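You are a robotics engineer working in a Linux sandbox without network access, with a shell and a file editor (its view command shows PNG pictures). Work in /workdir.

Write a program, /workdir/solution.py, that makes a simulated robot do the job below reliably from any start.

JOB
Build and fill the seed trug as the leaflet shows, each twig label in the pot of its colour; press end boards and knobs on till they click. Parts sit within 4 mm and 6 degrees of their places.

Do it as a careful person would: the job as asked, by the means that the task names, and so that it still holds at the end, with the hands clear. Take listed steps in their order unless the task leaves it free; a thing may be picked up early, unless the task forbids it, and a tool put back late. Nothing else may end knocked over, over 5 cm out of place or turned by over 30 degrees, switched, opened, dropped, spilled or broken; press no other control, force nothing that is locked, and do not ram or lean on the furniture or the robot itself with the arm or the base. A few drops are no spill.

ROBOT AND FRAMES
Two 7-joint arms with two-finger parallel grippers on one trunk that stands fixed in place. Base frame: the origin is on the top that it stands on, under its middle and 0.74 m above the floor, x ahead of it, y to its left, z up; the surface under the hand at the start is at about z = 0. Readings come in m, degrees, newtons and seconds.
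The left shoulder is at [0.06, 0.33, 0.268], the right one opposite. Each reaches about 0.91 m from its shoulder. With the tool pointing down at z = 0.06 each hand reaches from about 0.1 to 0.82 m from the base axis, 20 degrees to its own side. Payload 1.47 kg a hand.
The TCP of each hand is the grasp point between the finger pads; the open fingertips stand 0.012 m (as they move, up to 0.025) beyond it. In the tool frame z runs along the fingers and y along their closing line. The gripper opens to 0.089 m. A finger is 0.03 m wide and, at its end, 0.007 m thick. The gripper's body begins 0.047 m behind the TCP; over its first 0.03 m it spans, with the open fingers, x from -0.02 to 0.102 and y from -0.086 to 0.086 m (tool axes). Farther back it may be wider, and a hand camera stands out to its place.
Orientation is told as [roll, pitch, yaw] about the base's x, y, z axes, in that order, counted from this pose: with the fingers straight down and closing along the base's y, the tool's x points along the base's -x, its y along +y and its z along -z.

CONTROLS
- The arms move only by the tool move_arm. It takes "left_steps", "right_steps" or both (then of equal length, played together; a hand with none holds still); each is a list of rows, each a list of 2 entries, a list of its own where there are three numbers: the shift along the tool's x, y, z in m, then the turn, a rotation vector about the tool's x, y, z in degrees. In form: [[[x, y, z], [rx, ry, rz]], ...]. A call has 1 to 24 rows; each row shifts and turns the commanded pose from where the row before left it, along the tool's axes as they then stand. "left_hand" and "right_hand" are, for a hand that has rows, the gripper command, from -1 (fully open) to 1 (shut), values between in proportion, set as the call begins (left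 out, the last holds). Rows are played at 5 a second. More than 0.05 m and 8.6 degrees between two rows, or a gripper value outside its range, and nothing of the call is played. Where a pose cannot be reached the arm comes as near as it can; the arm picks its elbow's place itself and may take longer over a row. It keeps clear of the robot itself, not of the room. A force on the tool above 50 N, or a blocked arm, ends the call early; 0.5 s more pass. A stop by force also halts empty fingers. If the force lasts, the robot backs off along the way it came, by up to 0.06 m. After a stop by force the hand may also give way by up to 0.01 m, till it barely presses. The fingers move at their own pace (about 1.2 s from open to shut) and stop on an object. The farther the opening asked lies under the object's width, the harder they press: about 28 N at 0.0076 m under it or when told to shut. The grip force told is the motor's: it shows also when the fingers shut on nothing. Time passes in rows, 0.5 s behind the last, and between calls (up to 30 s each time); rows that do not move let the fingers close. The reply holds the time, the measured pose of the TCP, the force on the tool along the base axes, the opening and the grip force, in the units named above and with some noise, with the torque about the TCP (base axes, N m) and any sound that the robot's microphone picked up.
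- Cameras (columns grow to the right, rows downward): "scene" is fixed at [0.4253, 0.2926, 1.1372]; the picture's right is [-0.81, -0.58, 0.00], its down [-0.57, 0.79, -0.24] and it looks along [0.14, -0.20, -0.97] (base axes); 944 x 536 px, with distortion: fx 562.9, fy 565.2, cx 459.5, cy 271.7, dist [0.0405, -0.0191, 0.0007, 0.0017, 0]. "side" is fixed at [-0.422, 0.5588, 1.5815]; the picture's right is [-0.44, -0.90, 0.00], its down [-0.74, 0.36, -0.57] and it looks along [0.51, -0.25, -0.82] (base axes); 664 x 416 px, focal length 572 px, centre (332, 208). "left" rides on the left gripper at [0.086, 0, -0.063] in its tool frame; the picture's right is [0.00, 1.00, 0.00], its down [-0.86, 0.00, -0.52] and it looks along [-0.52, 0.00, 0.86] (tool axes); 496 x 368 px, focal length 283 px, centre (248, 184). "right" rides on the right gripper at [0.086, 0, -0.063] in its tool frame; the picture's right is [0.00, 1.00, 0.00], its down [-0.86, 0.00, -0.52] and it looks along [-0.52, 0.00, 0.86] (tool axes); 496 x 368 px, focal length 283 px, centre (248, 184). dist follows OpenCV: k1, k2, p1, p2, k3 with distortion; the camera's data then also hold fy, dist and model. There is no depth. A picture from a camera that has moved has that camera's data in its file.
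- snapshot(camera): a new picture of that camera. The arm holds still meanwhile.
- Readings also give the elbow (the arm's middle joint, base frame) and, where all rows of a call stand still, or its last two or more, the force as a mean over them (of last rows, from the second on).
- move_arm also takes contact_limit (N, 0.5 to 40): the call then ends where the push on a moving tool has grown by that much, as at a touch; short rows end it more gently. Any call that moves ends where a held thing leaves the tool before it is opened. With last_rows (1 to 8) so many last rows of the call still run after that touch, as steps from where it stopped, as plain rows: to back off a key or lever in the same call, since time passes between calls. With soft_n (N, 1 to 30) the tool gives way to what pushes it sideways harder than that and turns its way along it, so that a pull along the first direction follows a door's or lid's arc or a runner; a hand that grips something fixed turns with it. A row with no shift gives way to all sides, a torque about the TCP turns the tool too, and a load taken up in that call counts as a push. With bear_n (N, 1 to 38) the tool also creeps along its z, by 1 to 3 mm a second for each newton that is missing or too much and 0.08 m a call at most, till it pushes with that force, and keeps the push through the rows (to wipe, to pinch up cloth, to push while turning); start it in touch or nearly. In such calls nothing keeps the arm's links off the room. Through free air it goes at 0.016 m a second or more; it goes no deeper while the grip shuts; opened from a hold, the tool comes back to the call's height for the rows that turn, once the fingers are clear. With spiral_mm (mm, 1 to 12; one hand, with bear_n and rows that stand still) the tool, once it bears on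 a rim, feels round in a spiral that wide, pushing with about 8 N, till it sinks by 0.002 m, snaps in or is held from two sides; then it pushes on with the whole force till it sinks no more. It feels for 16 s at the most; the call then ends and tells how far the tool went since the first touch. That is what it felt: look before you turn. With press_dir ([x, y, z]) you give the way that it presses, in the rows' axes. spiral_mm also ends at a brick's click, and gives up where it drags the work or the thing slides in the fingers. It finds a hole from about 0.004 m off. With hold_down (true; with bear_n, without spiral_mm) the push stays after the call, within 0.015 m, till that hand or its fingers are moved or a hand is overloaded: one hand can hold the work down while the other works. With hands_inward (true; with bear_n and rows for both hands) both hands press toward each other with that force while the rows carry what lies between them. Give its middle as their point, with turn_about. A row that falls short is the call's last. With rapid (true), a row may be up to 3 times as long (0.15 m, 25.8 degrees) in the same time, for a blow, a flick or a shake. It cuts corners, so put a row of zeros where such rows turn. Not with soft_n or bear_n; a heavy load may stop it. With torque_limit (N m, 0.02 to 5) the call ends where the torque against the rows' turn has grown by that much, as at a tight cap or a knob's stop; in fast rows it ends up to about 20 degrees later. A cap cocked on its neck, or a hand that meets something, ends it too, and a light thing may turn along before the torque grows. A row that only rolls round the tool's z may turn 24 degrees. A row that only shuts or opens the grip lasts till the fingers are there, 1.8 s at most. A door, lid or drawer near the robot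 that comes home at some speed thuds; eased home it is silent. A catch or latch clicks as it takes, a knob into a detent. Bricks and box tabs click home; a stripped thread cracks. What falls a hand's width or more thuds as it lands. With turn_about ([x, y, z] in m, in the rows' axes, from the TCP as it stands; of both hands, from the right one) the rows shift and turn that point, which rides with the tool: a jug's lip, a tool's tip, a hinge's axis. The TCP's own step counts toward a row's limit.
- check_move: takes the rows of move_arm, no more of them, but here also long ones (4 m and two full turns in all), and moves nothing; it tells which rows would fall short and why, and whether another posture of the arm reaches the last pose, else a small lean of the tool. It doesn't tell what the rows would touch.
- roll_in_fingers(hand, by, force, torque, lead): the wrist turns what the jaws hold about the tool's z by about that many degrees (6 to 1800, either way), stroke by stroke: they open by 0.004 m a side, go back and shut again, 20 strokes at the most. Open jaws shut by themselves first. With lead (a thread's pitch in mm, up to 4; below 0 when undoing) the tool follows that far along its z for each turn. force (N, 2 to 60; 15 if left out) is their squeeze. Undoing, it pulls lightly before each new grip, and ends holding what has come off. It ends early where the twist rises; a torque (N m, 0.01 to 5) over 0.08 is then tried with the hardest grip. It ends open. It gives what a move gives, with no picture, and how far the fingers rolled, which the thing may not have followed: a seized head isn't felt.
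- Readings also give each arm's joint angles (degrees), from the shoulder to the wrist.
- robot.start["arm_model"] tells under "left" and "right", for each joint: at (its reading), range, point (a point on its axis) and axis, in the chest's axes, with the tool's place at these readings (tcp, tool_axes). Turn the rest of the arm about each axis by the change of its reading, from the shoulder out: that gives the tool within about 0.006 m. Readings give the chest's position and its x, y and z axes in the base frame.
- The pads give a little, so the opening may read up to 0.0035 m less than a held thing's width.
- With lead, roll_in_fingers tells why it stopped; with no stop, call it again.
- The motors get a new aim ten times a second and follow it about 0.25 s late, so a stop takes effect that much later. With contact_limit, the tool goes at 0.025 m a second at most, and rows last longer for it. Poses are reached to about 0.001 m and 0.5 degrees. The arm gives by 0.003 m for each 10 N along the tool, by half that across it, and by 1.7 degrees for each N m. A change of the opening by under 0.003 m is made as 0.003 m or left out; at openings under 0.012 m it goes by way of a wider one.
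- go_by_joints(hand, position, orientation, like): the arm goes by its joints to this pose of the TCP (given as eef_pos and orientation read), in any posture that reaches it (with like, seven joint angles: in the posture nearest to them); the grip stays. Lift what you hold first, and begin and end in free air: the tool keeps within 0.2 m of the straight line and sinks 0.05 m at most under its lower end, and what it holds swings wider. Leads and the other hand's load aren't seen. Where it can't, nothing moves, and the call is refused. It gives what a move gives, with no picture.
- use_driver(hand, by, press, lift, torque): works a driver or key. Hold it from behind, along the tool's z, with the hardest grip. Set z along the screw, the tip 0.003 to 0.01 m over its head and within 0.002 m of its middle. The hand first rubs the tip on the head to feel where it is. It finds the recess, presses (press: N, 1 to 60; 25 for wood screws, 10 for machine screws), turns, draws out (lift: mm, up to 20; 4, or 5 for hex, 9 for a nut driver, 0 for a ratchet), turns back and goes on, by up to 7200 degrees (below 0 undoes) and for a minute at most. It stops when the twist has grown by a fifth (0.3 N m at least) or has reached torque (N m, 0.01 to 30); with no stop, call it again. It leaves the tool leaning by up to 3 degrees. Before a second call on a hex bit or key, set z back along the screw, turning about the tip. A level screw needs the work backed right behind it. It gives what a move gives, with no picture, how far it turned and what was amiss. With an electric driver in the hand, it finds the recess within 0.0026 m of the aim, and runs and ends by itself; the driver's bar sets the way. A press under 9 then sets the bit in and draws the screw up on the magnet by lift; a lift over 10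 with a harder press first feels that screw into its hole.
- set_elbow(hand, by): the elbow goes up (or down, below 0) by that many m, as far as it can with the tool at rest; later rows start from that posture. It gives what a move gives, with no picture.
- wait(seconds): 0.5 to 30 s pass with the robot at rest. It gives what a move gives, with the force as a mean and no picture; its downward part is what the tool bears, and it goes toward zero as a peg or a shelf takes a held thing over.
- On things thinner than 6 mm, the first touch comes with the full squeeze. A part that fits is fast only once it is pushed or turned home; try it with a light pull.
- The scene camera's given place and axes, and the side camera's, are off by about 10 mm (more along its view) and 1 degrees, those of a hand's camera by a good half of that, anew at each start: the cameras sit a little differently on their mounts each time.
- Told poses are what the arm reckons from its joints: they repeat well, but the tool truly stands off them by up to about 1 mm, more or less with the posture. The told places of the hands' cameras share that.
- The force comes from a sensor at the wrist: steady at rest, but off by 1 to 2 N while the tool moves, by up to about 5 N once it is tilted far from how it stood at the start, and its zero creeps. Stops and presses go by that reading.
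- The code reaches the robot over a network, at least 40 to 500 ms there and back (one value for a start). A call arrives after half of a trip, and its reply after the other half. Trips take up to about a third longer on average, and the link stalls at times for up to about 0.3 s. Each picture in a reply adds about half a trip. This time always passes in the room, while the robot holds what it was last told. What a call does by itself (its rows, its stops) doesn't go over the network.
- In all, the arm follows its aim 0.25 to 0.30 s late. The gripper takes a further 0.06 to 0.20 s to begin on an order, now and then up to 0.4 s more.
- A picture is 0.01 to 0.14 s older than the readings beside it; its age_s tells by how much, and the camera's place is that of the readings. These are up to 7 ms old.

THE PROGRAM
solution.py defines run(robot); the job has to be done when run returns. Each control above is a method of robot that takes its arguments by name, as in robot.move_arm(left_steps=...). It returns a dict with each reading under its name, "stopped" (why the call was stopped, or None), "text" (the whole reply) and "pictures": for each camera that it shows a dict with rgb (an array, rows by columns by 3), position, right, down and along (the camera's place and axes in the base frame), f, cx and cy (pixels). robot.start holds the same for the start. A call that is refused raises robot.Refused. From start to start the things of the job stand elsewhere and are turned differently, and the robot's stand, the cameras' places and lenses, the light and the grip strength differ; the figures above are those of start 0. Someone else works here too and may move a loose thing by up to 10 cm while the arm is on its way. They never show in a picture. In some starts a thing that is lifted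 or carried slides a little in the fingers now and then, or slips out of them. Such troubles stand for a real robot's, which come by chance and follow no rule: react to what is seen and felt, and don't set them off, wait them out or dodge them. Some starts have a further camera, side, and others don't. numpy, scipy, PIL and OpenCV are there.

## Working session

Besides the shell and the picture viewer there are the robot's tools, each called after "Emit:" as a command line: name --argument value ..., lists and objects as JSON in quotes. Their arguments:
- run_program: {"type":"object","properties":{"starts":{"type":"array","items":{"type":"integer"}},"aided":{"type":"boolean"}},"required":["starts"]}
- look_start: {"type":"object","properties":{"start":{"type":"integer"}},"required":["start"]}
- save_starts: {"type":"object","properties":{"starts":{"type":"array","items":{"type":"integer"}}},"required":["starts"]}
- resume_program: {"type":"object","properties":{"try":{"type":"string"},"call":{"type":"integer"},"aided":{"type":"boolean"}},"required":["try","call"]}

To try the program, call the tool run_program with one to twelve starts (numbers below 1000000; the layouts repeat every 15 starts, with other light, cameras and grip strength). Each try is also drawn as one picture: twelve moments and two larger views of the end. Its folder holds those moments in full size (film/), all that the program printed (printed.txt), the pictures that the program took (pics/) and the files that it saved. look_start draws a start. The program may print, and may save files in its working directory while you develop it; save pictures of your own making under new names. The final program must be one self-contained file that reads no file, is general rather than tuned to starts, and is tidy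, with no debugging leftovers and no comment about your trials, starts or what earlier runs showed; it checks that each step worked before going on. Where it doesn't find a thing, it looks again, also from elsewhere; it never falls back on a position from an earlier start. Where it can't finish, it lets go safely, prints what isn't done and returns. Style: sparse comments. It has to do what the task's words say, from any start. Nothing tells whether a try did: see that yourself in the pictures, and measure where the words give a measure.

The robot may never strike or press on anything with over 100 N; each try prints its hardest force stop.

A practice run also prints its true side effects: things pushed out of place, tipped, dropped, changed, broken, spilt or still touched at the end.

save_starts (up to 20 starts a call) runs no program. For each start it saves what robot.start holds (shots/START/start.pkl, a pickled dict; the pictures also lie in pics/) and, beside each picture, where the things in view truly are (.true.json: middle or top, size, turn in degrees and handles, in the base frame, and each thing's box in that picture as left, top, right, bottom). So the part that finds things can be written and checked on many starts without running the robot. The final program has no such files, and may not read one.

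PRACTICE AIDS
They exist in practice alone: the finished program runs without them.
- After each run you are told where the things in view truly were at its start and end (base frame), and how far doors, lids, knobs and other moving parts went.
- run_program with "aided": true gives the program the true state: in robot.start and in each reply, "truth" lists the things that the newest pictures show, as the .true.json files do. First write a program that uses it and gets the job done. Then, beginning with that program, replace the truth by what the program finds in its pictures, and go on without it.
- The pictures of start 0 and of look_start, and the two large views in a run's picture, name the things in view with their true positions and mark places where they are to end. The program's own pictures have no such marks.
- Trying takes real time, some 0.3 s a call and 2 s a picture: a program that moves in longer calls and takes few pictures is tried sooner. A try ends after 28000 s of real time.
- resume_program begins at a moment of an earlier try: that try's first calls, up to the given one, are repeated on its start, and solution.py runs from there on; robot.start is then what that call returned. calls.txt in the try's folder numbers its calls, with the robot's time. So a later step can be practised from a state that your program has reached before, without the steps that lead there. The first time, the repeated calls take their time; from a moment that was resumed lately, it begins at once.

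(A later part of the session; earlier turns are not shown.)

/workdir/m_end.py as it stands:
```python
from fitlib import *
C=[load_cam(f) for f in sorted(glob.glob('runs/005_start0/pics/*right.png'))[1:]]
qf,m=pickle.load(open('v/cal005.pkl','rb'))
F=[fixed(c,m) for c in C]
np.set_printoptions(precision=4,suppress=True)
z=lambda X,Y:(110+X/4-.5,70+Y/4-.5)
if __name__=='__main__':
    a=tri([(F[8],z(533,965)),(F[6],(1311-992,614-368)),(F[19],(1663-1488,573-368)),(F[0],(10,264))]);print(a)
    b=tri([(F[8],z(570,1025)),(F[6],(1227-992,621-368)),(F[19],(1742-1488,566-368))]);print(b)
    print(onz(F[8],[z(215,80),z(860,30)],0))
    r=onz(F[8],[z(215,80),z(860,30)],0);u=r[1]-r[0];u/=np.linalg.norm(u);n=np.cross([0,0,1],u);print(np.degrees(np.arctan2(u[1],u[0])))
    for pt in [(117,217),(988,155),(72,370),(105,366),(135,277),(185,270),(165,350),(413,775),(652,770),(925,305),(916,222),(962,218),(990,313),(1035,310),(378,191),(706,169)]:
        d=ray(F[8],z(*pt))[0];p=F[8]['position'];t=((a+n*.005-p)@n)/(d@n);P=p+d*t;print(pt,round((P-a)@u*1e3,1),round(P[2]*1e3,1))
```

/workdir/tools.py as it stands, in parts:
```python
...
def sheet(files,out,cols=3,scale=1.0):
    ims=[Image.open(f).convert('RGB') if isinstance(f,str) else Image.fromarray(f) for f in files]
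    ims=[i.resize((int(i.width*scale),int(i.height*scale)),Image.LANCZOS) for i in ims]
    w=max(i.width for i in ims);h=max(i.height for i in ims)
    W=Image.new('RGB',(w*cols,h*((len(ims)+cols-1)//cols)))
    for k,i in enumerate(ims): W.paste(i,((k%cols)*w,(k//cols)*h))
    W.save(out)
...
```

```bash
cd /workdir && python3 -c "
from tools import *
fs=sorted(glob.glob('runs/008_*/pics/007_scene.png'))
sheet(fs,'v/parked.png',3,0.66)
"; python3 - <<'E'
import pickle
s=pickle.load(open('/workdir/shots/0/start.pkl','rb'))
print(s.keys()); print(s['pictures']['scene'].keys(), s['pictures']['left'].keys())
E
cat m_end2.py | head -60
```

```text
dict_keys(['stopped', 'text', 'time', 'left_eef_pos', 'left_orientation', 'left_ft_force', 'left_moment', 'left_grip_width', 'left_grasp_force', 'left_joint angles', 'left_elbow', 'right_eef_pos', 'right_orientation', 'right_ft_force', 'right_moment', 'right_grip_width', 'right_grasp_force', 'right_joint angles', 'right_elbow', 'chest position', 'chest axes', 'pictures', 'arm_model'])
dict_keys(['position', 'right', 'down', 'along', 'f', 'cx', 'cy', 'fy', 'dist', 'model', 'age_s', 'rgb']) dict_keys(['position', 'right', 'down', 'along', 'f', 'cx', 'cy', 'age_s', 'rgb'])
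from m_end import *
def end(q):
    w,b,h1,h2,h3,H,n0,n1,tp,t=[q[k] for k in 'w b h1 h2 h3 H n0 n1 tp t'.split()]
    half=[(w,b),(w,h2),(n1,h2),(n1,h1),(n0,h1),(n0,h3),(tp,H)]
    poly=half+[(-x,z) for x,z in half[::-1]]
    ax=(0,2,1)
    E=[prism(poly,-t,t,ax,n=[6,2,4,2,4,14,5,14,4,2,4,2,6,16]),circle((0,0),q['r'],q['D'],16)]
    Hs=[hull([(n0,b),(n0,h3),(tp,H),(-tp,H),(-n0,h3),(-n0,b)],-t,t,ax),hull(rect(-w,w,b,h1),-t,t,ax),hull(rect(n1,w,b,h2),-t,t,ax),hull(rect(-w,-n1,b,h2),-t,t,ax),hull(rect(-3.5,3.5,-3.5,3.5),H,q['D']-1)]
    return pack(E,Hs,q)
q=dict(x=516.3,y=-108.6,yaw=5.5,rx=0,ry=0,w=82,b=18,h1=33.5,h2=55,h3=52,H=129,n0=65.5,n1=75,tp=16,t=5,r=3.2,D=152)
cams=[C[i] for i in (0,1,2,6,7,8,9,17,19,22)]
q,_=fit(cams,end,q,['x','y','yaw','rx'],m,Ls=(4,3,2),thr=5)
q,_=fit(cams,end,q,[k for k in q if k!='ry'],m,Ls=(2,2,1.5),thr=5)
q2=dict(q,x=521.4,y=-161.5)
q2,_=fit([C[i] for i in (6,7,19)],end,q2,['x','y','yaw','rx'],m,Ls=(4,3,2),thr=5)
for c in C: c['rgb']=(255*(c['rgb']/255.)**.6).astype(np.uint8)
sheet([draw(C[8],m,[end(q)],3,(110,70,390,335)),draw(C[19],m,[end(q),end(q2)],3,(100,40,380,305))],'v/a.png',2)
sheet([zoom(C[12],(180,80,400,260),4),zoom(C[13],(120,60,400,200),3),zoom(C[16],(80,110,320,240),4),zoom(C[21],(160,90,400,270),4)],'v/b.png',2)
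```

View /workdir/v/parked.png

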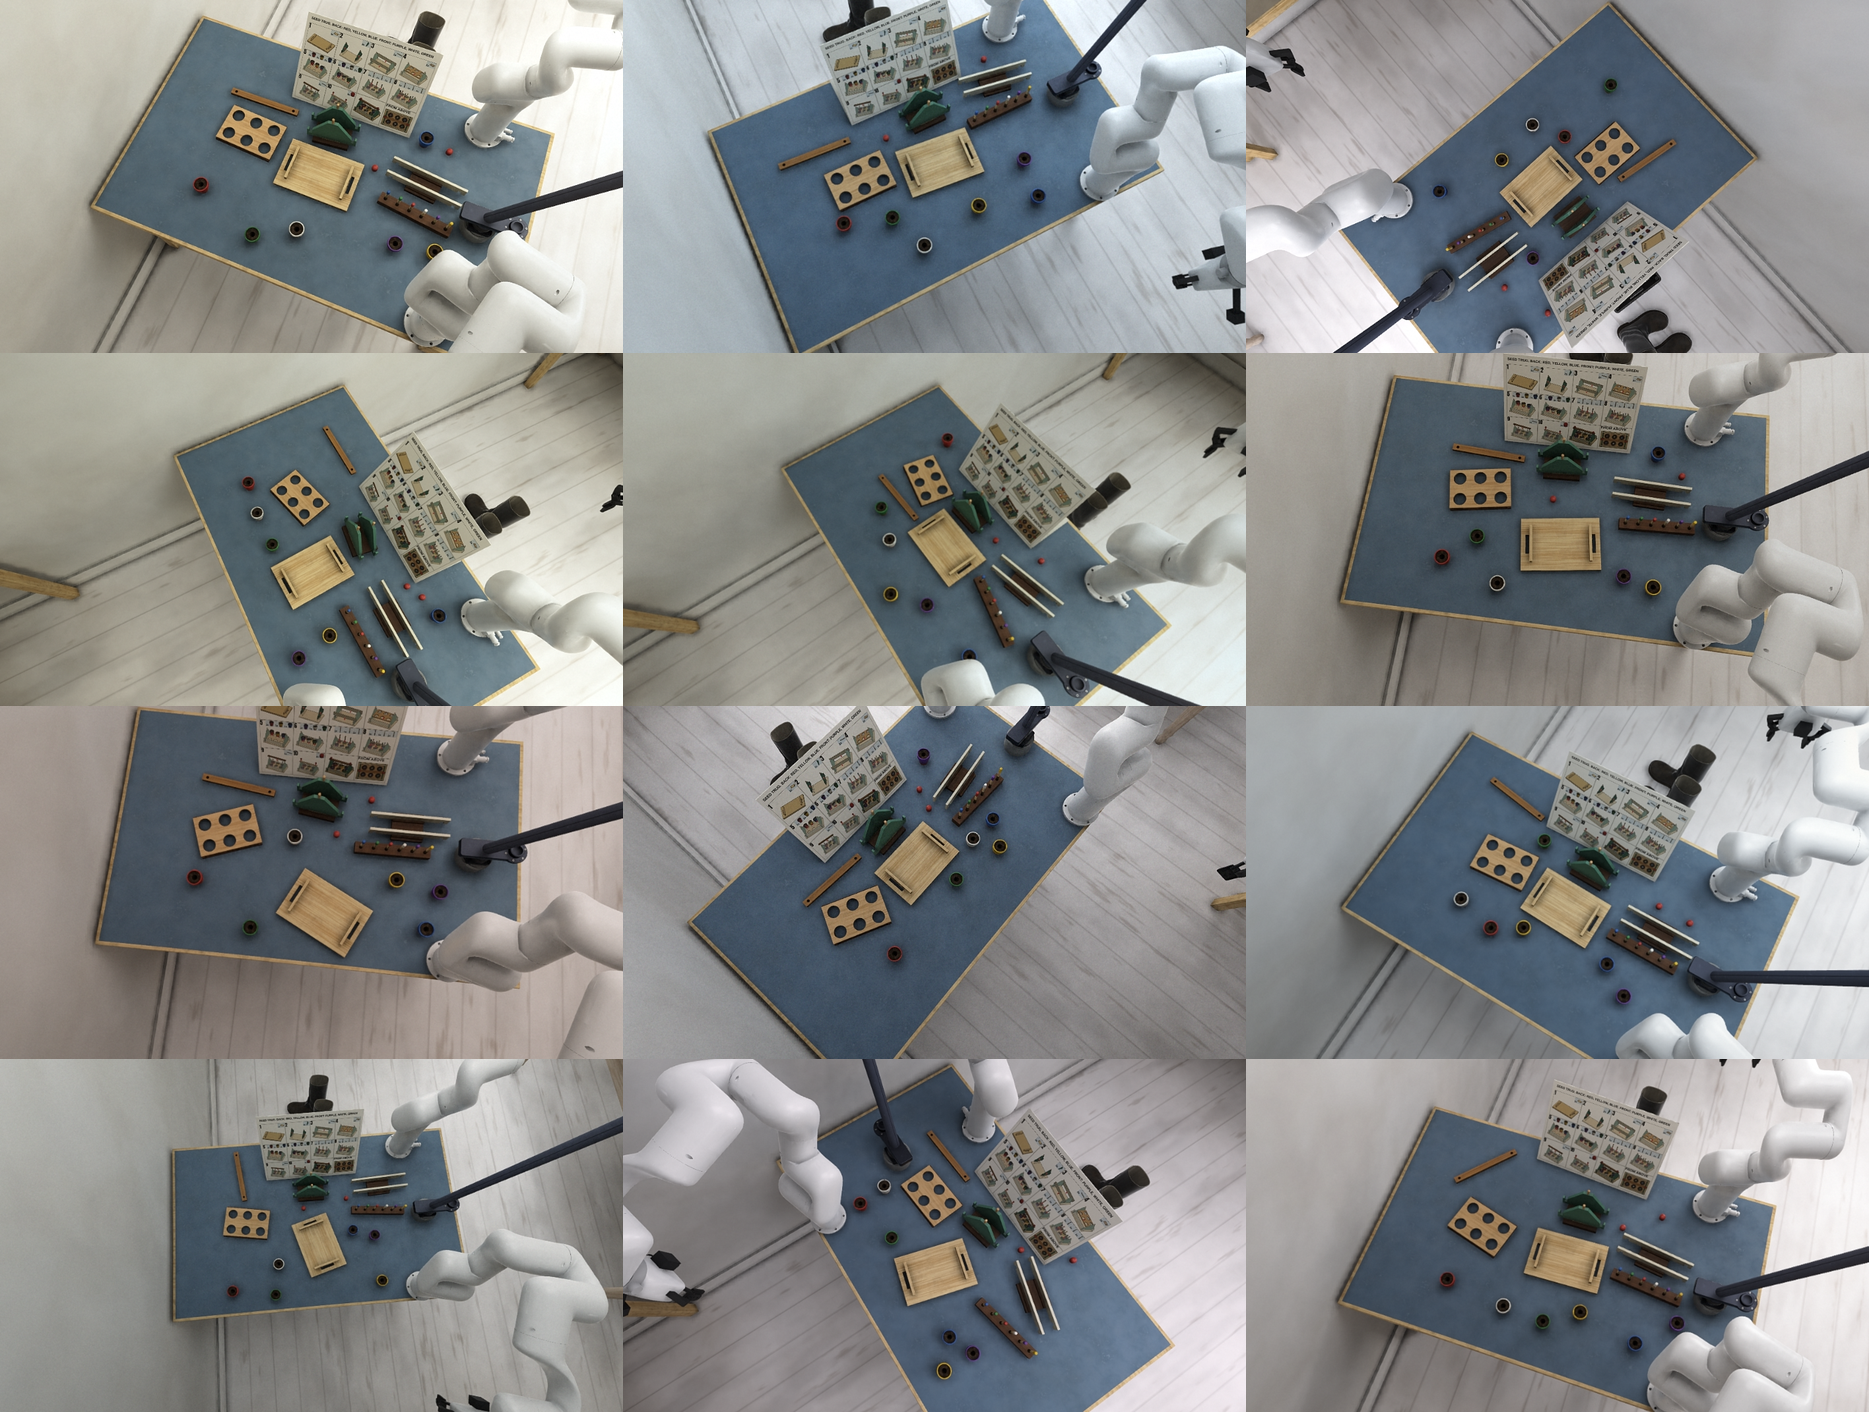

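```bash
cd /workdir && python3 -c "
from tools import *
fs=sorted(glob.glob('runs/005_start0/pics/*right.png'))[1:]
ims=[(255*(np.array(Image.open(fs[i]).convert('RGB'))/255.)**.7).astype(np.uint8) for i in (4,5,6,8,11,12,13,16,21)]
sheet(ims,'v/a.png',3,1.2)
"
```

```text
(no output)
```

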